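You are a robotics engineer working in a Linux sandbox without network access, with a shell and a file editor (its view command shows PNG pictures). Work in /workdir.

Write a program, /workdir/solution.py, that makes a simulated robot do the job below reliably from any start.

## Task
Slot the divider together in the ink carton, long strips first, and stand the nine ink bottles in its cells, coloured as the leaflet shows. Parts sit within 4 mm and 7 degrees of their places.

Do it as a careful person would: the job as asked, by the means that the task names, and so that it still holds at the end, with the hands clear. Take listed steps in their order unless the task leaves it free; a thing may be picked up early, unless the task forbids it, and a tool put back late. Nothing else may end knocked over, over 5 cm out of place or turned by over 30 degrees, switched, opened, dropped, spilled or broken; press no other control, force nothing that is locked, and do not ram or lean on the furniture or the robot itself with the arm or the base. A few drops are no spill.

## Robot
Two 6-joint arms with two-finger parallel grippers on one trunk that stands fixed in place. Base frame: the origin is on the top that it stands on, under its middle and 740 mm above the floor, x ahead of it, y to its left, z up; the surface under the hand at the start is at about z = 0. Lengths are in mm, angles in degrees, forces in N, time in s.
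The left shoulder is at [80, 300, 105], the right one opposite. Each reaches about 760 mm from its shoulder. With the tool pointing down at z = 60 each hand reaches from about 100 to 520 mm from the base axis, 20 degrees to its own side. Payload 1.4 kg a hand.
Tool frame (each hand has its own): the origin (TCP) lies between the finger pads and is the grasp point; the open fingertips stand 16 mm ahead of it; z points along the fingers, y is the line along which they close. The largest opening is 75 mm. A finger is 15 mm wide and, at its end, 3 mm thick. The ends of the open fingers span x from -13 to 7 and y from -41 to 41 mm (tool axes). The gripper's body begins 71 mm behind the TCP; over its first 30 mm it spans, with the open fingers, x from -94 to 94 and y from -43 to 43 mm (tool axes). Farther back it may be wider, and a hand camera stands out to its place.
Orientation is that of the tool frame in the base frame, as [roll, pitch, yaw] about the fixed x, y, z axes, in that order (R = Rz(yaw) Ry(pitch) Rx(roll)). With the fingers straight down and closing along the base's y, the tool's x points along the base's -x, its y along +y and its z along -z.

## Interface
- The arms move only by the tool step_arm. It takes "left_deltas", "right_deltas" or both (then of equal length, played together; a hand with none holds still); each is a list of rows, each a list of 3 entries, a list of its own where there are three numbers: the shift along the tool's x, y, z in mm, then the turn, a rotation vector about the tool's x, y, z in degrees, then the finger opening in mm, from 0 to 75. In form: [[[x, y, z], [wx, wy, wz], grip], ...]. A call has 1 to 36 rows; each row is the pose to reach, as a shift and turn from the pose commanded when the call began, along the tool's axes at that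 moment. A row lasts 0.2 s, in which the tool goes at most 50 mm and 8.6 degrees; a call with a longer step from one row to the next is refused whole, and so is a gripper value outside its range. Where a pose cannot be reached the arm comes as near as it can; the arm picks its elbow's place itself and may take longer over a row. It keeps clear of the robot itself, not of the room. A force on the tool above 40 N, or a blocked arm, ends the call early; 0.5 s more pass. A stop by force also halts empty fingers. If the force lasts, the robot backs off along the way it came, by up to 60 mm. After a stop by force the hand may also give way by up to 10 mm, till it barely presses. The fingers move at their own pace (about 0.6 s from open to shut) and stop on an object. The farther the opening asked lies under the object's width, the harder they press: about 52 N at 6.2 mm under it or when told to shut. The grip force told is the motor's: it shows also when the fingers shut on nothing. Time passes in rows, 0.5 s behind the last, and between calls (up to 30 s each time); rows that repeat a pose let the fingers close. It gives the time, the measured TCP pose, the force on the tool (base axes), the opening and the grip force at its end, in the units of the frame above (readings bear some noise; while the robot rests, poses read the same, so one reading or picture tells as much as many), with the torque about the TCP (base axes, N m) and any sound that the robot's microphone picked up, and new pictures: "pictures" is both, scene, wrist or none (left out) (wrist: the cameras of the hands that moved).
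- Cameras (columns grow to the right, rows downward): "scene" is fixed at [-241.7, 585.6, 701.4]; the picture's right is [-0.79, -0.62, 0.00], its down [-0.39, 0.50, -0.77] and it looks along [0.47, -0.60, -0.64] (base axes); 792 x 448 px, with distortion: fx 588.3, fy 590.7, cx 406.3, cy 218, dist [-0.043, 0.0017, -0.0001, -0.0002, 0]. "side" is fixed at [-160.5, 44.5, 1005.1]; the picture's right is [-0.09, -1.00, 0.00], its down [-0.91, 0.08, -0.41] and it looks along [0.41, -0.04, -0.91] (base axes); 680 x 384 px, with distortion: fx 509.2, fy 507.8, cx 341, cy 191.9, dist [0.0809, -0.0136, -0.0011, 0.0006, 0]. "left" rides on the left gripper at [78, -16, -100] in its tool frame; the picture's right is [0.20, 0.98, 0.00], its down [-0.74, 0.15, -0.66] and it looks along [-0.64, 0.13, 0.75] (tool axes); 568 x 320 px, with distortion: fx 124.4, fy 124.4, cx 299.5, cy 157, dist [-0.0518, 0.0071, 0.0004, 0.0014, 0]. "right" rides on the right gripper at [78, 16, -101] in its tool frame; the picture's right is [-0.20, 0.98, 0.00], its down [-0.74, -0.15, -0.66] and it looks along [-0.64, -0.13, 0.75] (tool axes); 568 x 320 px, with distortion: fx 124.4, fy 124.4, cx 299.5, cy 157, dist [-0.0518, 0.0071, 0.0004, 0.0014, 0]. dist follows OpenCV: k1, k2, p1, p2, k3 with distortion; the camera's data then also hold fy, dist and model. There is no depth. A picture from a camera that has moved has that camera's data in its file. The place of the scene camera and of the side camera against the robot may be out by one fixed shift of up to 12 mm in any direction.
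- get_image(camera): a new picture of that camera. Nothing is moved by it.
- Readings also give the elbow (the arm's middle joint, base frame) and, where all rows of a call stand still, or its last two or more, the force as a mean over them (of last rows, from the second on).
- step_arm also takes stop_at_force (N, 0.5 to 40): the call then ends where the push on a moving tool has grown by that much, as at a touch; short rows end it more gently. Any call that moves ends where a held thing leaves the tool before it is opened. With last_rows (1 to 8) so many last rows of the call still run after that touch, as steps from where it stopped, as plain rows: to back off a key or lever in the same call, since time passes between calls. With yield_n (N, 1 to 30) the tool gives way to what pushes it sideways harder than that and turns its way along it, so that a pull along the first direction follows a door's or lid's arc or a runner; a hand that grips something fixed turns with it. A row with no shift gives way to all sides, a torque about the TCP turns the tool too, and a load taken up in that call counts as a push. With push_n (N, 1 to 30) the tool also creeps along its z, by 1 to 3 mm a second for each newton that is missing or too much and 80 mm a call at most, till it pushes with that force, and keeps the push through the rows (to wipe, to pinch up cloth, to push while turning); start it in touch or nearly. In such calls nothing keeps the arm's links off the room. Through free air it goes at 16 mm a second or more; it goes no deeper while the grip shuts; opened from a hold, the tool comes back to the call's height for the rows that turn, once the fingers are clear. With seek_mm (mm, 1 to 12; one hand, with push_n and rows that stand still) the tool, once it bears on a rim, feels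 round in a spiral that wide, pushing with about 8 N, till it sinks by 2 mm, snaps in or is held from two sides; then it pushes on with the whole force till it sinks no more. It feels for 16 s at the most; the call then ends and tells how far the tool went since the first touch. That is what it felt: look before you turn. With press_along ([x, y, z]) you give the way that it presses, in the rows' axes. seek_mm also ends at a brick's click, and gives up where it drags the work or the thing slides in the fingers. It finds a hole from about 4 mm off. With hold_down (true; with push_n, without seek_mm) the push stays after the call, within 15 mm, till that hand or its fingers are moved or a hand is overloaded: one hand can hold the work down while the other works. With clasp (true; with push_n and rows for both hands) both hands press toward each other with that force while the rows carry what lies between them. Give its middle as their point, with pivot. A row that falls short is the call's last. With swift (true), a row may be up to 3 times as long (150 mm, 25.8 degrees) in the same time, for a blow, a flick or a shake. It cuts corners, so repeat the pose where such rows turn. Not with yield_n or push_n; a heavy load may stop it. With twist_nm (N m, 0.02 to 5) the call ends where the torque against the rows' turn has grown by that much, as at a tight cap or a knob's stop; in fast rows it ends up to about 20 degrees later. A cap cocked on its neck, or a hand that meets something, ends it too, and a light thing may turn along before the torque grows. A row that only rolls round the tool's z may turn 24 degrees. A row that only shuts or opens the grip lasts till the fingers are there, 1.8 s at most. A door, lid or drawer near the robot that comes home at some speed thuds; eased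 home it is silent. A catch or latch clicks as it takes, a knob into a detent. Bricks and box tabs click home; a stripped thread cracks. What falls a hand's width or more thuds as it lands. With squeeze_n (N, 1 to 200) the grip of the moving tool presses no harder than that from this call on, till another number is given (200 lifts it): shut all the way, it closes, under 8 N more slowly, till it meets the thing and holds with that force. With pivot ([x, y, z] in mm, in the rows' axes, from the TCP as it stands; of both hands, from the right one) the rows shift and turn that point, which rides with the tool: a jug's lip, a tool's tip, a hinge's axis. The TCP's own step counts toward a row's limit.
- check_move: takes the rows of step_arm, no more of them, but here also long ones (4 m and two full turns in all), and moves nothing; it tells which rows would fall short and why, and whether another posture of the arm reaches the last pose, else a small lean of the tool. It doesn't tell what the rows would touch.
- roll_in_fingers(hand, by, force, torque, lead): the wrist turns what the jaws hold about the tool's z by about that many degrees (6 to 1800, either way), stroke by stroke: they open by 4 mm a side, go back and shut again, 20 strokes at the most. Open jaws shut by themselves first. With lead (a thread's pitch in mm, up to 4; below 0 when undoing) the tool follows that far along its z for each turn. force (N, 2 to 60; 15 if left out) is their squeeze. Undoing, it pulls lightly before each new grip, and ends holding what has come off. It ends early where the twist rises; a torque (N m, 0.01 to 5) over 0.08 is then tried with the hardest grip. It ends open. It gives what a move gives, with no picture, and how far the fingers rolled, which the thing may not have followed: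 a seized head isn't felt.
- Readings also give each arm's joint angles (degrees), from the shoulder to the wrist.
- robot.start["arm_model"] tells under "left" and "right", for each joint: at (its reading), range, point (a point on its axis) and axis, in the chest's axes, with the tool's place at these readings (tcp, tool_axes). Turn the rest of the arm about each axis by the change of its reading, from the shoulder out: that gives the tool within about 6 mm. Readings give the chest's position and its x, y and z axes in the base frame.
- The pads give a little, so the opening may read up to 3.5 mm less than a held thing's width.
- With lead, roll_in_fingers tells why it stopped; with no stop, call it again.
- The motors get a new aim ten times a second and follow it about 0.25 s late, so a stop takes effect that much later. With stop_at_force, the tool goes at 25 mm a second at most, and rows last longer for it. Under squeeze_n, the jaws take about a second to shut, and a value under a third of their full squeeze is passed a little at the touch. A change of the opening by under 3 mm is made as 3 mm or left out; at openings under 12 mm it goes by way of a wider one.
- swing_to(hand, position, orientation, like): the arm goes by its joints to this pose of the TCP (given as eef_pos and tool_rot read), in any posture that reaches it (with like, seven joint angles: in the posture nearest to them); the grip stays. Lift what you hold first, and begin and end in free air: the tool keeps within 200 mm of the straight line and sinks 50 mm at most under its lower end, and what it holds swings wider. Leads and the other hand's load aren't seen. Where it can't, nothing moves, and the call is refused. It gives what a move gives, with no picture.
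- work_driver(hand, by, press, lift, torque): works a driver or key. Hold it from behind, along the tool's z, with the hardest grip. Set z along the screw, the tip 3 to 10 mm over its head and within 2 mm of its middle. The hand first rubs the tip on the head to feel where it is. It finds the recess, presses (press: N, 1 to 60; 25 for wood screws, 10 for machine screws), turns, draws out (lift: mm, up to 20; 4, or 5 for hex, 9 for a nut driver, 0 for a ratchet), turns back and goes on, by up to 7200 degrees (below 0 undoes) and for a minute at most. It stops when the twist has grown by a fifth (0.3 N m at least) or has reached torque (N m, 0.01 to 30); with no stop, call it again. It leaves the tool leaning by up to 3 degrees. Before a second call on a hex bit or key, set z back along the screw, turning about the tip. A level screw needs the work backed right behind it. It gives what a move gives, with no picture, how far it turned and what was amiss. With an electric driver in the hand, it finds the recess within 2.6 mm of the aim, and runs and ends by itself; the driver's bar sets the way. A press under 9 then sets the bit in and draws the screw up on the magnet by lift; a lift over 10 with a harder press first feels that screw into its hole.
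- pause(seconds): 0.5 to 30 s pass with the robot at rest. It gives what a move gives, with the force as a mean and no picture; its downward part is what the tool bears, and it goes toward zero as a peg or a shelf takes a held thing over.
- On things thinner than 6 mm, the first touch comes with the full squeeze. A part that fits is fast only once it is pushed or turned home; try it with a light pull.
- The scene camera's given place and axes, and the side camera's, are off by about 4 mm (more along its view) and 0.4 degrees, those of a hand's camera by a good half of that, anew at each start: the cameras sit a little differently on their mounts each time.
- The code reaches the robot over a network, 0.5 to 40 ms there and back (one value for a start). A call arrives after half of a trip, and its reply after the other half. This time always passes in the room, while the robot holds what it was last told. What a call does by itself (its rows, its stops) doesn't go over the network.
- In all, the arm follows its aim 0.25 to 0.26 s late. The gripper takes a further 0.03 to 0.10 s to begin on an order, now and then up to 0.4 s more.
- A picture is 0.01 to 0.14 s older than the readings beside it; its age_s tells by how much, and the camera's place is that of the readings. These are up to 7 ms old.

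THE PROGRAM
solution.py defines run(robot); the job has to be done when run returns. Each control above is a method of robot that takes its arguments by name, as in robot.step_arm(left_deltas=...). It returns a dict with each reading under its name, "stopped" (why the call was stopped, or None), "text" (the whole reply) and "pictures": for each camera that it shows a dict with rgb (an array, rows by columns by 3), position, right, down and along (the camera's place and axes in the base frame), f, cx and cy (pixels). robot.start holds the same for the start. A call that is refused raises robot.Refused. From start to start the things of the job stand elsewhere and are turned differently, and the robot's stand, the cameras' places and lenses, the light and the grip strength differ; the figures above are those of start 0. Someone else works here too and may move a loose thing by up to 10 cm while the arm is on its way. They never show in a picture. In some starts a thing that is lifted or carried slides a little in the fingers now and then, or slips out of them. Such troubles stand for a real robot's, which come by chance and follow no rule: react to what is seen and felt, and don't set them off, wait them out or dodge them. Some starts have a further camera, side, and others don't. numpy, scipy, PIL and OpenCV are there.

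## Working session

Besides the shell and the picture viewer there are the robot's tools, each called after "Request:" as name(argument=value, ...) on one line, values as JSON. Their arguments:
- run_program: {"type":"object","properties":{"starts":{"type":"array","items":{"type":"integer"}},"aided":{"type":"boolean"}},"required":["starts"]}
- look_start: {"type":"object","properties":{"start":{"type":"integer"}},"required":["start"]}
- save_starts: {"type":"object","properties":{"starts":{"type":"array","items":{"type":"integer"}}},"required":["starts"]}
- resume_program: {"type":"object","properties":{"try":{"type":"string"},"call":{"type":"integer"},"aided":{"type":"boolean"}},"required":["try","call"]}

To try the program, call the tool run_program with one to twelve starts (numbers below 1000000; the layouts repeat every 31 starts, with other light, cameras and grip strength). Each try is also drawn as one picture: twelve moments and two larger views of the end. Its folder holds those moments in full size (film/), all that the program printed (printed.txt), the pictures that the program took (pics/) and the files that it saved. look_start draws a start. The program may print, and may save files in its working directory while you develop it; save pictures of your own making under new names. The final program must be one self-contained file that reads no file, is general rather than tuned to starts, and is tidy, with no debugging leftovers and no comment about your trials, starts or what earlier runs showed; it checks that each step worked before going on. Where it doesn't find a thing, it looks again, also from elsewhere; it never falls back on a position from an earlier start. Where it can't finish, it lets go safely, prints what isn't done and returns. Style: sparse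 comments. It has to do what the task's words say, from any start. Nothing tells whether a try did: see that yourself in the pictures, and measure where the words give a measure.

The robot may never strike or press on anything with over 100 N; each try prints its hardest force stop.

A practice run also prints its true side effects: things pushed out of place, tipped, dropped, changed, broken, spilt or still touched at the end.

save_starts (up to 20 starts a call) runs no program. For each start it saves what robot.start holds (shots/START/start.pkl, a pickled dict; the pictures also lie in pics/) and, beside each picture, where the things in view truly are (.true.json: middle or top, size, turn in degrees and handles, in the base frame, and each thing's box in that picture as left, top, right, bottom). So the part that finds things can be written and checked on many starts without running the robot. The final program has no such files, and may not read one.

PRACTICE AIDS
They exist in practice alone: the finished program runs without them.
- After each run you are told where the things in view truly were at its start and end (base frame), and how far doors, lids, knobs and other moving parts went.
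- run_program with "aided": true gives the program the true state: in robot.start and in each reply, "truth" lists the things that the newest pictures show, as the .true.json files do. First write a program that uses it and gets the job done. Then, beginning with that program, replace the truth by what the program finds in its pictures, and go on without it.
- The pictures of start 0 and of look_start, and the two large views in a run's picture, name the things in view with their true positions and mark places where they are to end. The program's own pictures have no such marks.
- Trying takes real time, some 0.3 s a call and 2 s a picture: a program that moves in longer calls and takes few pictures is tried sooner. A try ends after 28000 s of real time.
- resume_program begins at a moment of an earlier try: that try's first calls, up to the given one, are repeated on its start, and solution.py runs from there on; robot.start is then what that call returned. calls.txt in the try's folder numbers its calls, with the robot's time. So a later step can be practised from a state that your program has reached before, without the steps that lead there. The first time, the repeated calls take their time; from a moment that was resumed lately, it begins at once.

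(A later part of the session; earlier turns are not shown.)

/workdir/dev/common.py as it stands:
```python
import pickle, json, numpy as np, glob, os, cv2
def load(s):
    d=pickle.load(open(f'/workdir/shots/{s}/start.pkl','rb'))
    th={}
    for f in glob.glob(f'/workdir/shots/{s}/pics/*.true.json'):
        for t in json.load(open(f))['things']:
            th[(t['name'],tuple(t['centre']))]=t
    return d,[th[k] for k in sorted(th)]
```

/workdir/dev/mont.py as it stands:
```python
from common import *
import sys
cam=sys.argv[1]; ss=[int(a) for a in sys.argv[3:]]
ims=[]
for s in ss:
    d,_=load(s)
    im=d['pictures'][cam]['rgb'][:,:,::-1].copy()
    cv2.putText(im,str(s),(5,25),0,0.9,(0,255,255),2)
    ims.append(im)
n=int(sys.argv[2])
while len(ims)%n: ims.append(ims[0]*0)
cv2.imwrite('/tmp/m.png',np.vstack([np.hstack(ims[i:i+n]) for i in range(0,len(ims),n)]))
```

Request:
run_program(starts=[620,623,626,629,632,635,638,641,644,647], aided=false)

```text
start 620: the program ran to its end; ended at 1017 s after 721 calls; force stops 0; side effects: none; picture: runs/047_start620/film.png
truly, at the start (base frame, mm): ink carton middle [249.0, 81.0, 25.0], turned -94.0 degrees; long divider strip middle [205.0, 268.0, 33.0], turned -73.0 degrees; short divider strip middle [289.0, 294.0, 33.0], turned -73.0 degrees; long divider strip middle [247.0, 281.0, 33.0], turned -73.0 degrees; short divider strip middle [331.0, 307.0, 33.0], turned -73.0 degrees; red ink bottle middle [155.0, -352.0, 40.0], turned 166.0 degrees; green ink bottle middle [111.0, 61.0, 40.0], turned -39.0 degrees; blue ink bottle middle [270.0, -154.0, 40.0], turned 172.0 degrees; green ink bottle middle [354.0, -168.0, 40.0], turned -59.0 degrees; yellow ink bottle middle [379.0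, 2.0, 40.0], turned 78.0 degrees; green ink bottle middle [72.0, -153.0, 40.0], turned -4.0 degrees; blue ink bottle middle [328.0, -330.0, 40.0], turned 88.0 degrees; green ink bottle middle [303.0, -246.0, 40.0], turned -103.0 degrees; red ink bottle middle [187.0, -150.0, 40.0], turned -90.0 degrees; strip stand middle [268.0, 288.0, 11.0], turned -73.0 degrees; red plug middle [303.0, 402.0, 7.0], turned -90.0 degrees
truly, at the end (base frame, mm): ink carton middle [254.0, 87.0, 25.0], turned -96.0 degrees; long divider strip middle [231.0, 89.0, 25.0], turned -98.0 degrees; short divider strip middle [258.0, 112.0, 25.0], turned -6.0 degrees; long divider strip middle [278.0, 84.0, 25.0], turned -96.0 degrees; short divider strip middle [251.0, 61.0, 25.0], turned -6.0 degrees; red ink bottle middle [214.0, 145.0, 43.0], turned -64.0 degrees; green ink bottle middle [300.0, 82.0, 43.0], turned -73.0 degrees; blue ink bottle middle [308.0, 134.0, 43.0], turned -160.0 degrees; green ink bottle middle [260.0, 141.0, 43.0], turned -21.0 degrees; yellow ink bottle middle [255.0, 87.0, 43.0], turned 73.0 degrees; green ink bottle middle [249.0, 35.0, 43.0], turned 21.0 degrees; blue ink bottle middle [202.0, 38.0, 43.0], turned 157.0 degrees; green ink bottle middle [208.0, 92.0, 43.0], turned -36.0 degrees; red ink bottle middle [293.0, 28.0, 43.0], turned -66.0 degrees; red plug middle [303.0, 402.0, 7.0], turned -90.0 degrees; red lead middle [191.0, 445.0, 3.0]
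Done: the divider is built and the nine bottles stand in their cells.

start 623: the program ran to its end; ended at 840 s after 590 calls; force stops 0; side effects: none; picture: runs/047_start623/film.png
truly, at the start (base frame, mm): ink carton middle [399.0, -240.0, 25.0], turned 79.0 degrees; long divider strip middle [260.0, -18.0, 33.0], turned -109.0 degrees; short divider strip middle [343.0, -46.0, 33.0], turned -109.0 degrees; long divider strip middle [302.0, -32.0, 33.0], turned -109.0 degrees; short divider strip middle [385.0, -61.0, 33.0], turned -109.0 degrees; red ink bottle middle [218.0, -187.0, 40.0], turned -35.0 degrees; green ink bottle middle [337.0, -526.0, 40.0], turned 3.0 degrees; blue ink bottle middle [208.0, -359.0, 40.0], turned -175.0 degrees; green ink bottle middle [364.0, -375.0, 40.0], turned 89.0 degrees; yellow ink bottle middle [443.0, -452.0, 40.0], turned 0.0 degrees; green ink bottle middle [202.0, -462.0, 40.0], turned 177.0 degrees; blue ink bottle middle [282.0, -448.0, 40.0], turned 157.0 degrees; green ink bottle middle [572.0, -566.0, 40.0], turned -157.0 degrees; red ink bottle middle [316.0, -599.0, 40.0], turned 2.0 degrees; blue plug middle [404.0, 252.0, 7.0], turned -90.0 degrees; blue plug middle [404.0, 338.0, 7.0], turned -90.0 degrees
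truly, at the end (base frame, mm): ink carton middle [390.0, -241.0, 25.0], turned 84.0 degrees; long divider strip middle [413.0, -244.0, 25.0], turned -94.0 degrees; short divider strip middle [388.0, -267.0, 25.0], turned 174.0 degrees; long divider strip middle [367.0, -238.0, 25.0], turned -96.0 degrees; short divider strip middle [392.0, -215.0, 25.0], turned 174.0 degrees; red ink bottle middle [348.0, -183.0, 43.0], turned -10.0 degrees; green ink bottle middle [394.0, -187.0, 43.0], turned 57.0 degrees; blue ink bottle middle [337.0, -289.0, 43.0], turned -120.0 degrees; green ink bottle middle [344.0, -235.0, 43.0], turned 141.0 degrees; yellow ink bottle middle [388.0, -241.0, 43.0], turned 26.0 degrees; green ink bottle middle [385.0, -293.0, 43.0], turned -116.0 degrees; blue ink bottle middle [441.0, -193.0, 43.0], turned -164.0 degrees; green ink bottle middle [437.0, -245.0, 43.0], turned -118.0 degrees; red ink bottle middle [431.0, -299.0, 43.0], turned 55.0 degrees; blue lead middle [291.0, 295.0, 3.0]; blue plug middle [404.0, 338.0, 7.0], turned -90.0 degrees
Done: the divider is built and the nine bottles stand in their cells.

start 626: the program ran to its end; ended at 842 s after 527 calls; force stops 0; side effects: none; picture: runs/047_start626/film.png
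truly, at the start (base frame, mm): ink carton middle [320.0, 184.0, 25.0], turned -92.0 degrees; long divider strip middle [276.0, 376.0, 33.0], turned -99.0 degrees; short divider strip middle [363.0, 363.0, 33.0], turned -99.0 degrees; long divider strip middle [320.0, 369.0, 33.0], turned -99.0 degrees; short divider strip middle [406.0, 356.0, 33.0], turned -99.0 degrees; red ink bottle middle [182.0, 256.0, 40.0], turned 111.0 degrees; green ink bottle middle [188.0, 116.0, 40.0], turned 40.0 degrees; blue ink bottle middle [275.0, -45.0, 40.0], turned 140.0 degrees; green ink bottle middle [374.0, 20.0, 40.0], turned 95.0 degrees; yellow ink bottle middle [424.0, -46.0, 40.0], turned 3.0 degrees; green ink bottle middle [81.0, -90.0, 40.0], turned 24.0 degrees; blue ink bottle middle [116.0, 160.0, 40.0], turned 123.0 degrees; green ink bottle middle [378.0, -106.0, 40.0], turned -171.0 degrees; red ink bottle middle [306.0, -209.0, 40.0], turned -172.0 degrees; strip stand middle [341.0, 366.0, 11.0], turned -99.0 degrees; ink carton leaflet middle [546.0, 206.0, 133.0], turned -90.0 degrees
truly, at the end (base frame, mm): ink carton middle [319.0, 188.0, 25.0], turned -94.0 degrees; long divider strip middle [296.0, 190.0, 25.0], turned 84.0 degrees; short divider strip middle [321.0, 214.0, 25.0], turned 175.0 degrees; long divider strip middle [342.0, 186.0, 25.0], turned 86.0 degrees; short divider strip middle [316.0, 162.0, 25.0], turned 176.0 degrees; red ink bottle middle [360.0, 134.0, 43.0], turned 63.0 degrees; green ink bottle middle [364.0, 184.0, 43.0], turned 66.0 degrees; blue ink bottle middle [275.0, -45.0, 40.0], turned 140.0 degrees; green ink bottle middle [324.0, 241.0, 43.0], turned 119.0 degrees; yellow ink bottle middle [320.0, 188.0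, 43.0], turned 29.0 degrees; green ink bottle middle [81.0, -90.0, 40.0], turned 24.0 degrees; blue ink bottle middle [368.0, 239.0, 43.0], turned 150.0 degrees; green ink bottle middle [315.0, 137.0, 43.0], turned -162.0 degrees; red ink bottle middle [169.0, -22.0, 40.0], turned -172.0 degrees; strip stand middle [343.0, 366.0, 11.0], turned -99.0 degrees; red plug middle [303.0, 502.0, 7.0], turned -90.0 degrees
Not done: 0 of the 4 strips and 3 of the 9 bottles are not in place (the carton is no longer there).

start 629: the program ran to its end; ended at 847 s after 585 calls; force stops 0; side effects: none; picture: runs/047_start629/film.png
truly, at the start (base frame, mm): ink carton middle [258.0, 50.0, 25.0], turned -90.0 degrees; long divider strip middle [208.0, 292.0, 33.0], turned -98.0 degrees; short divider strip middle [295.0, 279.0, 33.0], turned -98.0 degrees; long divider strip middle [252.0, 285.0, 33.0], turned -98.0 degrees; short divider strip middle [339.0, 272.0, 33.0], turned -98.0 degrees; red ink bottle middle [386.0, 54.0, 40.0], turned 22.0 degrees; green ink bottle middle [134.0, 117.0, 40.0], turned 136.0 degrees; blue ink bottle middle [326.0, -214.0, 40.0], turned -87.0 degrees; green ink bottle middle [408.0, -86.0, 40.0], turned -77.0 degrees; yellow ink bottle middle [449.0, -271.0, 40.0], turned 10.0 degrees; green ink bottle middle [115.0, -45.0, 40.0], turned 164.0 degrees; blue ink bottle middle [215.0, -170.0, 40.0], turned -119.0 degrees; green ink bottle middle [281.0, -81.0, 40.0], turned -7.0 degrees; red ink bottle middle [228.0, -265.0, 40.0], turned 18.0 degrees; strip stand middle [273.0, 282.0, 11.0], turned -98.0 degrees; red plug middle [303.0, 402.0, 7.0], turned -90.0 degrees
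truly, at the end (base frame, mm): ink carton middle [261.0, 55.0, 25.0], turned -89.0 degrees; long divider strip middle [238.0, 54.0, 25.0], turned 91.0 degrees; short divider strip middle [261.0, 82.0, 25.0], turned -178.0 degrees; long divider strip middle [285.0, 57.0, 25.0], turned 92.0 degrees; short divider strip middle [262.0, 28.0, 25.0], turned -178.0 degrees; red ink bottle middle [311.0, 3.0, 43.0], turned 6.0 degrees; green ink bottle middle [259.0, 110.0, 43.0], turned 152.0 degrees; blue ink bottle middle [217.0, 1.0, 43.0], turned -27.0 degrees; green ink bottle middle [214.0, 55.0, 43.0], turned -33.0 degrees; yellow ink bottle middle [262.0, 54.0, 43.0], turned 84.0 degrees; green ink bottle middle [262.0, 2.0, 43.0], turned 179.0 degrees; blue ink bottle middle [306.0, 110.0, 43.0], turned -88.0 degrees; green ink bottle middle [309.0, 58.0, 43.0], turned 6.0 degrees; red ink bottle middle [214.0, 107.0, 43.0], turned 125.0 degrees; red lead middle [191.0, 445.0, 3.0]; red plug middle [303.0, 402.0, 7.0], turned -90.0 degrees
Done: the divider is built and the nine bottles stand in their cells.

start 632: the program ran to its end; ended at 829 s after 594 calls; force stops 0; side effects: none; picture: runs/047_start632/film.png
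truly, at the start (base frame, mm): ink carton middle [364.0, -232.0, 25.0], turned -93.0 degrees; long divider strip middle [313.0, -21.0, 33.0], turned -88.0 degrees; short divider strip middle [401.0, -18.0, 33.0], turned -88.0 degrees; long divider strip middle [357.0, -19.0, 33.0], turned -88.0 degrees; short divider strip middle [445.0, -17.0, 33.0], turned -88.0 degrees; red ink bottle middle [232.0, -361.0, 40.0], turned -17.0 degrees; green ink bottle middle [230.0, -32.0, 40.0], turned -130.0 degrees; blue ink bottle middle [338.0, -571.0, 40.0], turned 4.0 degrees; green ink bottle middle [535.0, -424.0, 40.0], turned -157.0 degrees; yellow ink bottle middle [450.0, -594.0, 40.0], turned 145.0 degrees; green ink bottle middle [342.0, -383.0, 40.0], turned 79.0 degrees; blue ink bottle middle [500.0, -254.0, 40.0], turned -45.0 degrees; green ink bottle middle [381.0, -468.0, 40.0], turned 153.0 degrees; red ink bottle middle [157.0, -501.0, 40.0], turned 119.0 degrees; blue plug middle [404.0, 338.0, 7.0], turned -90.0 degrees; blue plug middle [404.0, 252.0, 7.0], turned -90.0 degrees
truly, at the end (base frame, mm): ink carton middle [350.0, -236.0, 25.0], turned -90.0 degrees; long divider strip middle [373.0, -237.0, 25.0], turned -89.0 degrees; short divider strip middle [349.0, -263.0, 25.0], turned 180.0 degrees; long divider strip middle [325.0, -236.0, 25.0], turned -90.0 degrees; short divider strip middle [349.0, -209.0, 25.0], turned 179.0 degrees; red ink bottle middle [303.0, -182.0, 43.0], turned 60.0 degrees; green ink bottle middle [347.0, -182.0, 43.0], turned -172.0 degrees; blue ink bottle middle [396.0, -184.0, 43.0], turned 67.0 degrees; green ink bottle middle [397.0, -236.0, 43.0], turned -128.0 degrees; yellow ink bottle middle [349.0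, -236.0, 43.0], turned -169.0 degrees; green ink bottle middle [302.0, -235.0, 43.0], turned 139.0 degrees; blue ink bottle middle [302.0, -289.0, 43.0], turned -37.0 degrees; green ink bottle middle [347.0, -288.0, 43.0], turned -173.0 degrees; red ink bottle middle [395.0, -288.0, 43.0], turned -162.0 degrees; blue lead middle [291.0, 295.0, 3.0]; blue plug middle [404.0, 338.0, 7.0], turned -90.0 degrees
Done: the divider is built and the nine bottles stand in their cells.

start 635: the program ran to its end; ended at 876 s after 591 calls; force stops 0; side effects: none; picture: runs/047_start635/film.png
truly, at the start (base frame, mm): ink carton middle [261.0, 26.0, 25.0], turned 0.0 degrees; long divider strip middle [242.0, 203.0, 33.0], turned -78.0 degrees; short divider strip middle [328.0, 222.0, 33.0], turned -78.0 degrees; long divider strip middle [285.0, 212.0, 33.0], turned -78.0 degrees; short divider strip middle [371.0, 231.0, 33.0], turned -78.0 degrees; red ink bottle middle [102.0, -29.0, 40.0], turned -153.0 degrees; green ink bottle middle [184.0, -112.0, 40.0], turned -152.0 degrees; blue ink bottle middle [-25.0, -131.0, 40.0], turned -157.0 degrees; green ink bottle middle [297.0, -93.0, 40.0], turned -113.0 degrees; yellow ink bottle middle [476.0, -305.0, 40.0], turned -35.0 degrees; green ink bottle middle [117.0, 93.0, 40.0], turned 92.0 degrees; blue ink bottle middle [314.0, -208.0, 40.0], turned -131.0 degrees; green ink bottle middle [407.0, -171.0, 40.0], turned -96.0 degrees; red ink bottle middle [98.0, -160.0, 40.0], turned -105.0 degrees; strip stand middle [306.0, 217.0, 11.0], turned -78.0 degrees; red plug middle [303.0, 402.0, 7.0], turned -90.0 degrees
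truly, at the end (base frame, mm): ink carton middle [264.0, 32.0, 25.0], turned 2.0 degrees; long divider strip middle [265.0, 9.0, 25.0], turned 2.0 degrees; short divider strip middle [237.0, 32.0, 25.0], turned -88.0 degrees; long divider strip middle [263.0, 56.0, 25.0], turned 2.0 degrees; short divider strip middle [290.0, 33.0, 25.0], turned -87.0 degrees; red ink bottle middle [315.0, 82.0, 43.0], turned -91.0 degrees; green ink bottle middle [316.0, 34.0, 43.0], turned -133.0 degrees; blue ink bottle middle [320.0, -11.0, 43.0], turned -180.0 degrees; green ink bottle middle [263.0, 80.0, 43.0], turned -109.0 degrees; yellow ink bottle middle [263.0, 31.0, 43.0], turned 28.0 degrees; green ink bottle middle [212.0, 31.0, 43.0], turned 67.0 degrees; blue ink bottle middle [209.0, 77.0, 43.0], turned -82.0 degrees; green ink bottle middle [265.0, -15.0, 43.0], turned -63.0 degrees; red ink bottle middle [214.0, -17.0, 43.0], turned -87.0 degrees; red lead middle [191.0, 445.0, 3.0]; red plug middle [303.0, 402.0, 7.0], turned -90.0 degrees
Done: the divider is built and the nine bottles stand in their cells.

start 638: the program ran to its end; ended at 764 s after 518 calls; force stops 0; side effects: none; picture: runs/047_start638/film.png
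truly, at the start (base frame, mm): ink carton middle [214.0, -162.0, 25.0], turned -103.0 degrees; long divider strip middle [219.0, 64.0, 33.0], turned -84.0 degrees; short divider strip middle [307.0, 72.0, 33.0], turned -84.0 degrees; long divider strip middle [263.0, 68.0, 33.0], turned -84.0 degrees; short divider strip middle [351.0, 77.0, 33.0], turned -84.0 degrees; red ink bottle middle [359.0, -453.0, 40.0], turned -16.0 degrees; green ink bottle middle [165.0, -27.0, 40.0], turned 83.0 degrees; blue ink bottle middle [47.0, -101.0, 40.0], turned -61.0 degrees; green ink bottle middle [380.0, -89.0, 40.0], turned -82.0 degrees; yellow ink bottle middle [495.0, -394.0, 40.0], turned -89.0 degrees; green ink bottle middle [157.0, -318.0, 40.0], turned 1.0 degrees; blue ink bottle middle [82.0, 65.0, 40.0], turned -95.0 degrees; green ink bottle middle [287.0, -306.0, 40.0], turned 19.0 degrees; red ink bottle middle [186.0, -459.0, 40.0], turned 120.0 degrees; red plug middle [303.0, 288.0, 7.0], turned -90.0 degrees; blue plug middle [304.0, 352.0, 7.0], turned -90.0 degrees
truly, at the end (base frame, mm): ink carton middle [205.0, -165.0, 25.0], turned -99.0 degrees; long divider strip middle [227.0, -169.0, 25.0], turned -99.0 degrees; short divider strip middle [200.0, -192.0, 25.0], turned 171.0 degrees; long divider strip middle [181.0, -162.0, 25.0], turned -98.0 degrees; short divider strip middle [208.0, -140.0, 25.0], turned 171.0 degrees; red ink bottle middle [243.0, -225.0, 43.0], turned 33.0 degrees; green ink bottle middle [158.0, -159.0, 43.0], turned 73.0 degrees; blue ink bottle middle [151.0, -209.0, 43.0], turned 21.0 degrees; green ink bottle middle [211.0, -114.0, 43.0], turned -79.0 degrees; yellow ink bottle middle [203.0, -166.0, 43.0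], turned -54.0 degrees; green ink bottle middle [250.0, -172.0, 43.0], turned 82.0 degrees; blue ink bottle middle [259.0, -121.0, 43.0], turned 167.0 degrees; green ink bottle middle [196.0, -217.0, 43.0], turned 24.0 degrees; red ink bottle middle [167.0, -106.0, 43.0], turned -114.0 degrees; blue lead middle [191.0, 395.0, 3.0]; blue plug middle [304.0, 352.0, 7.0], turned -90.0 degrees
Done: the divider is built and the nine bottles stand in their cells.

start 641: the program ran to its end; ended at 662 s after 448 calls; force stops 0; side effects: none; picture: runs/047_start641/film.png
truly, at the start (base frame, mm): ink carton middle [398.0, -243.0, 25.0], turned -90.0 degrees; long divider strip middle [270.0, 15.0, 33.0], turned -127.0 degrees; short divider strip middle [340.0, -38.0, 33.0], turned -127.0 degrees; long divider strip middle [305.0, -11.0, 33.0], turned -127.0 degrees; short divider strip middle [375.0, -65.0, 33.0], turned -127.0 degrees; red ink bottle middle [384.0, -454.0, 40.0], turned 36.0 degrees; green ink bottle middle [290.0, -401.0, 40.0], turned -94.0 degrees; blue ink bottle middle [166.0, -597.0, 40.0], turned -18.0 degrees; green ink bottle middle [431.0, -376.0, 40.0], turned 78.0 degrees; yellow ink bottle middle [446.0, -537.0, 40.0], turned -154.0 degrees; green ink bottle middle [216.0, -208.0, 40.0], turned -25.0 degrees; blue ink bottle middle [222.0, -365.0, 40.0], turned 177.0 degrees; green ink bottle middle [508.0, -461.0, 40.0], turned -9.0 degrees; red ink bottle middle [422.0, -610.0, 40.0], turned 178.0 degrees; blue plug middle [404.0, 338.0, 7.0], turned -90.0 degrees; blue plug middle [404.0, 252.0, 7.0], turned -90.0 degrees
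truly, at the end (base frame, mm): ink carton middle [393.0, -246.0, 25.0], turned -93.0 degrees; long divider strip middle [369.0, -245.0, 25.0], turned -94.0 degrees; short divider strip middle [394.0, -220.0, 25.0], turned 176.0 degrees; long divider strip middle [415.0, -248.0, 25.0], turned -93.0 degrees; short divider strip middle [390.0, -273.0, 25.0], turned 177.0 degrees; red ink bottle middle [434.0, -302.0, 43.0], turned 64.0 degrees; green ink bottle middle [345.0, -244.0, 43.0], turned -33.0 degrees; blue ink bottle middle [343.0, -298.0, 43.0], turned 55.0 degrees; green ink bottle middle [437.0, -250.0, 43.0], turned 104.0 degrees; yellow ink bottle middle [393.0, -246.0, 43.0], turned -111.0 degrees; green ink bottle middle [395.0, -194.0, 43.0], turned -14.0 degrees; blue ink bottle middle [440.0, -197.0, 43.0], turned -125.0 degrees; green ink bottle middle [387.0, -299.0, 43.0], turned 1.0 degrees; red ink bottle middle [350.0, -190.0, 43.0], turned -110.0 degrees; blue lead middle [291.0, 295.0, 3.0]; blue plug middle [404.0, 338.0, 7.0], turned -90.0 degrees
Done: the divider is built and the nine bottles stand in their cells.

start 644: the program ran to its end; ended at 792 s after 556 calls; force stops 0; side effects: none; picture: runs/047_start644/film.png
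truly, at the start (base frame, mm): ink carton middle [295.0, -219.0, 25.0], turned -86.0 degrees; long divider strip middle [252.0, 6.0, 33.0], turned -114.0 degrees; short divider strip middle [333.0, -30.0, 33.0], turned -114.0 degrees; long divider strip middle [293.0, -12.0, 33.0], turned -114.0 degrees; short divider strip middle [373.0, -48.0, 33.0], turned -114.0 degrees; red ink bottle middle [480.0, -336.0, 40.0], turned -179.0 degrees; green ink bottle middle [280.0, -487.0, 40.0], turned -126.0 degrees; blue ink bottle middle [488.0, -564.0, 40.0], turned -150.0 degrees; green ink bottle middle [490.0, -150.0, 40.0], turned 46.0 degrees; yellow ink bottle middle [491.0, -481.0, 40.0], turned -70.0 degrees; green ink bottle middle [354.0, -404.0, 40.0], turned 89.0 degrees; blue ink bottle middle [363.0, -598.0, 40.0], turned 25.0 degrees; green ink bottle middle [461.0, -262.0, 40.0], turned 33.0 degrees; red ink bottle middle [204.0, -385.0, 40.0], turned -56.0 degrees; blue plug middle [404.0, 252.0, 7.0], turned -90.0 degrees; blue plug middle [404.0, 338.0, 7.0], turned -90.0 degrees
truly, at the end (base frame, mm): ink carton middle [301.0, -226.0, 25.0], turned -90.0 degrees; long divider strip middle [279.0, -226.0, 25.0], turned -90.0 degrees; short divider strip middle [302.0, -200.0, 25.0], turned 179.0 degrees; long divider strip middle [325.0, -227.0, 25.0], turned -90.0 degrees; short divider strip middle [302.0, -253.0, 25.0], turned 179.0 degrees; red ink bottle middle [254.0, -173.0, 43.0], turned -149.0 degrees; green ink bottle middle [256.0, -226.0, 43.0], turned -66.0 degrees; blue ink bottle middle [254.0, -278.0, 43.0], turned -152.0 degrees; green ink bottle middle [301.0, -278.0, 43.0], turned 13.0 degrees; yellow ink bottle middle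 [301.0, -226.0, 43.0], turned -53.0 degrees; green ink bottle middle [301.0, -174.0, 43.0], turned 134.0 degrees; blue ink bottle middle [347.0, -173.0, 43.0], turned 100.0 degrees; green ink bottle middle [348.0, -226.0, 43.0], turned 47.0 degrees; red ink bottle middle [346.0, -280.0, 43.0], turned -8.0 degrees; blue lead middle [291.0, 295.0, 3.0]; blue plug middle [404.0, 338.0, 7.0], turned -90.0 degrees
Done: the divider is built and the nine bottles stand in their cells.

start 647: the program ran to its end; ended at 735 s after 501 calls; force stops 0; side effects: none; picture: runs/047_start647/film.png
truly, at the start (base frame, mm): ink carton middle [284.0, -248.0, 25.0], turned 90.0 degrees; long divider strip middle [245.0, -15.0, 33.0], turned -83.0 degrees; short divider strip middle [332.0, -4.0, 33.0], turned -83.0 degrees; long divider strip middle [289.0, -9.0, 33.0], turned -83.0 degrees; short divider strip middle [376.0, 2.0, 33.0], turned -83.0 degrees; red ink bottle middle [410.0, -159.0, 40.0], turned 145.0 degrees; green ink bottle middle [172.0, -132.0, 40.0], turned 82.0 degrees; blue ink bottle middle [332.0, -656.0, 40.0], turned -74.0 degrees; green ink bottle middle [456.0, -334.0, 40.0], turned 27.0 degrees; yellow ink bottle middle [386.0, -512.0, 40.0], turned 84.0 degrees; green ink bottle middle [211.0, -425.0, 40.0], turned 27.0 degrees; blue ink bottle middle [529.0, -560.0, 40.0], turned 39.0 degrees; green ink bottle middle [378.0, -412.0, 40.0], turned 100.0 degrees; red ink bottle middle [213.0, -505.0, 40.0], turned -39.0 degrees; blue plug middle [404.0, 252.0, 7.0], turned -90.0 degrees; blue plug middle [404.0, 338.0, 7.0], turned -90.0 degrees
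truly, at the end (base frame, mm): ink carton middle [289.0, -250.0, 25.0], turned 86.0 degrees; long divider strip middle [266.0, -248.0, 25.0], turned -94.0 degrees; short divider strip middle [291.0, -224.0, 25.0], turned 176.0 degrees; long divider strip middle [313.0, -251.0, 25.0], turned -94.0 degrees; short divider strip middle [287.0, -276.0, 25.0], turned 176.0 degrees; red ink bottle middle [331.0, -307.0, 43.0], turned 127.0 degrees; green ink bottle middle [337.0, -253.0, 43.0], turned 65.0 degrees; blue ink bottle middle [240.0, -301.0, 43.0], turned -48.0 degrees; green ink bottle middle [287.0, -304.0, 43.0], turned 25.0 degrees; yellow ink bottle middle [290.0, -250.0, 43.0], turned 127.0 degrees; green ink bottle middle [244.0, -247.0, 43.0], turned 86.0 degrees; blue ink bottle middle [340.0, -200.0, 43.0], turned 95.0 degrees; green ink bottle middle [294.0, -196.0, 43.0], turned 144.0 degrees; red ink bottle middle [245.0, -195.0, 43.0], turned 21.0 degrees; blue lead middle [291.0, 295.0, 3.0]; blue plug middle [404.0, 338.0, 7.0], turned -90.0 degrees
Done: the divider is built and the nine bottles stand in their cells.
```

```bash
cd /workdir; ls runs/047_start626 runs/047_start626/pics | head -20; ls runs/047_start626/pics | wc -l; ls dev/*.py; grep -n "" runs/047_start626/calls.txt | sed -n '370,527p' | cut -c1-110 | grep -v step_arm | head -90
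```

```text
runs/047_start626:
calls.txt
film
film.png
pics
printed.txt
solution.py

runs/047_start626/pics:
000_left.json
000_left.png
000_right.json
000_right.png
000_scene.json
000_scene.png
000_side.json
000_side.png
006_scene.json
006_scene.png
007_side.json
362
dev/bias.py
dev/bias2.py
dev/brief.py
dev/build.py
dev/cal.py
dev/common.py
dev/diag.py
dev/ed.py
dev/errs.py
dev/exp.py
dev/final_v3.py
dev/ftest.py
dev/kin.py
dev/lagfit.py
dev/lib.py
dev/mont.py
dev/mv.py
dev/pics.py
dev/plan_test.py
dev/probe.py
dev/ptest.py
dev/ptest2.py
dev/see.py
dev/show.py
dev/slides.py
dev/sol_v1.py
dev/sol_wrap.py
dev/solution_v2.py
dev/sum2.py
dev/surv.py
dev/tools_summary.py
dev/topview.py
dev/tr.py
dev/vis0.py
dev/wrap.py
dev/z.py
dev/z2.py
374:374 563.1 s get_image
376:376 565.0 s get_image
379:379 567.2 s get_image
381:381 569.0 s get_image
385:385 571.7 s get_image
390:390 577.8 s get_image
393:393 587.7 s get_image
395:395 590.4 s get_image
398:398 593.4 s get_image
402:402 596.9 s get_image
406:406 605.8 s get_image
408:408 608.1 s get_image
409:409 611.6 s pause
416:416 623.0 s get_image
417:417 623.1 s get_image
418:418 623.2 s get_image
419:419 623.3 s get_image
421:421 626.2 s get_image
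423:423 628.9 s get_image
426:426 636.0 s get_image
428:428 638.7 s get_image
432:432 659.9 s get_image
434:434 662.1 s get_image
435:435 665.5 s pause
442:442 676.6 s get_image
443:443 676.7 s get_image
444:444 676.8 s get_image
445:445 676.8 s get_image
447:447 679.6 s get_image
449:449 682.2 s get_image
452:452 689.2 s get_image
454:454 691.9 s get_image
458:458 711.7 s get_image
459:459 715.1 s pause
464:464 723.5 s get_image
465:465 723.6 s get_image
466:466 723.7 s get_image
467:467 723.8 s get_image
469:469 726.6 s get_image
471:471 729.3 s get_image
474:474 736.3 s get_image
476:476 738.9 s get_image
479:479 763.8 s get_image
491:491 777.5 s get_image
495:495 790.8 s get_image
497:497 793.2 s get_image
500:500 795.9 s get_image
506:506 800.8 s get_image
511:511 810.6 s get_image
512:512 814.0 s pause
515:515 822.9 s get_image
526:526 836.6 s get_image
```

View /workdir/runs/047_start626/film.png

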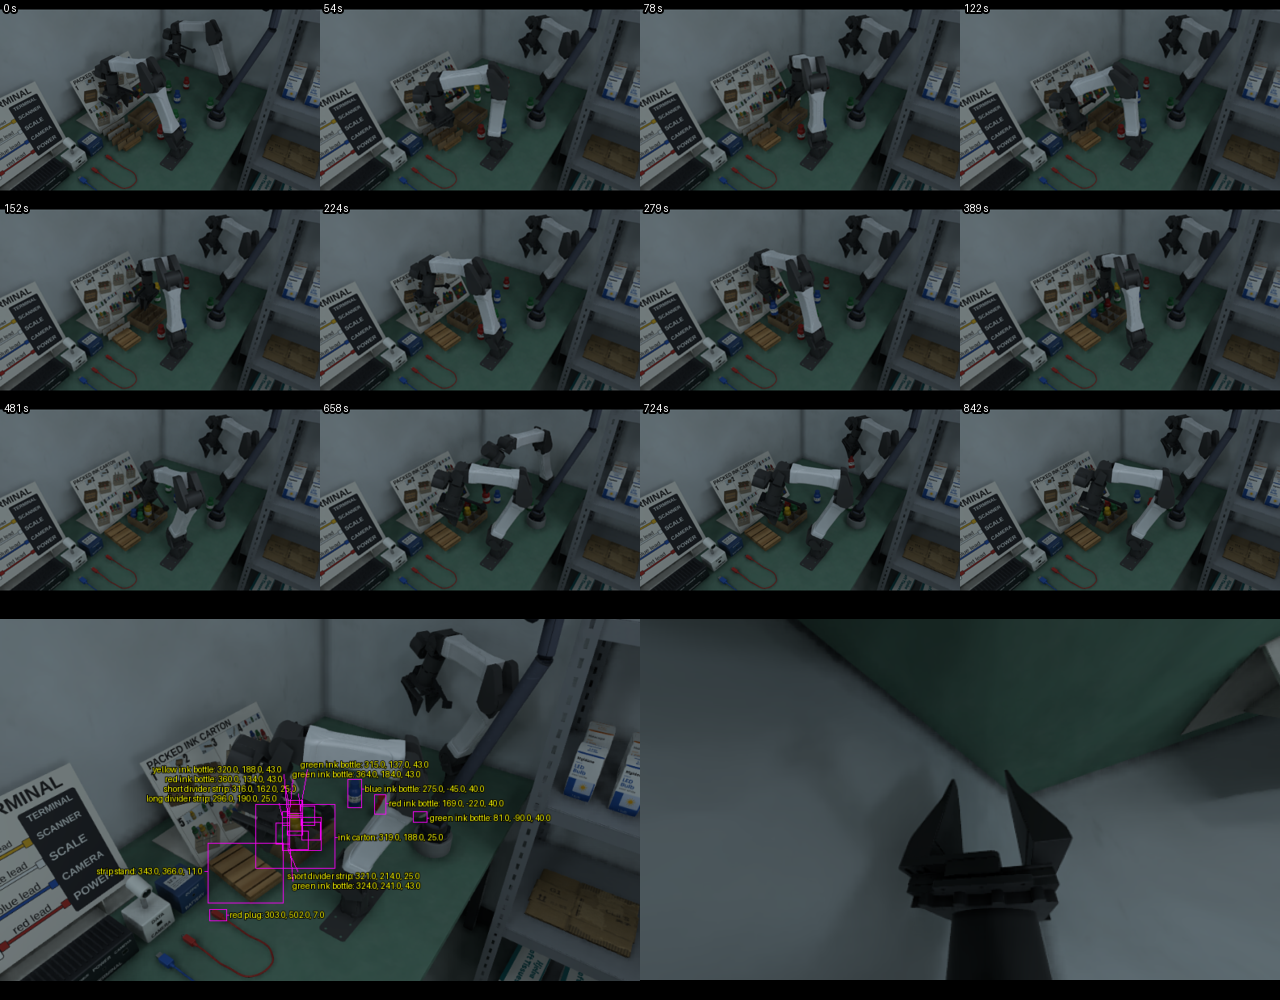

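```bash
cd /workdir/dev; cat /tmp/mont.py; PYTHONPATH=.:$PYTHONPATH python /tmp/mont.py 047_start626 3 1.1 0,0,568,320 406 408 432 434 458 511
```

```text
import sys,cv2,numpy as np,glob
run=glob.glob('/workdir/runs/'+sys.argv[1]+'*')[0]; nc=int(sys.argv[2]); sc=float(sys.argv[3]); x0,y0,x1,y1=map(int,sys.argv[4].split(','))
ims=[]
for a in sys.argv[5:]:
    f=glob.glob(run+'/pics/%03d_*.png'%int(a))[0]; im=cv2.imread(f)[y0:y1,x0:x1].astype(np.float32)
    im=np.clip(im*200/np.percentile(im,97),0,255).astype(np.uint8)
    im=cv2.resize(im,None,fx=sc,fy=sc,interpolation=cv2.INTER_CUBIC); cv2.putText(im,a,(4,16),0,0.6,(0,255,255),2); ims.append(im)
while len(ims)%nc: ims.append(ims[0]*0)
cv2.imwrite('/tmp/m.png',np.vstack([np.hstack(ims[i:i+nc]) for i in range(0,len(ims),nc)]))Traceback (most recent call last):
  File "/tmp/mont.py", line 5, in <module>
    f=glob.glob(run+'/pics/%03d_*.png'%int(a))[0]; im=cv2.imread(f)[y0:y1,x0:x1].astype(np.float32)
      ~~~~~~~~~~~~~~~~~~~~~~~~~~~~~~~~~~~~~~~~^^^
IndexError: list index out of range
```

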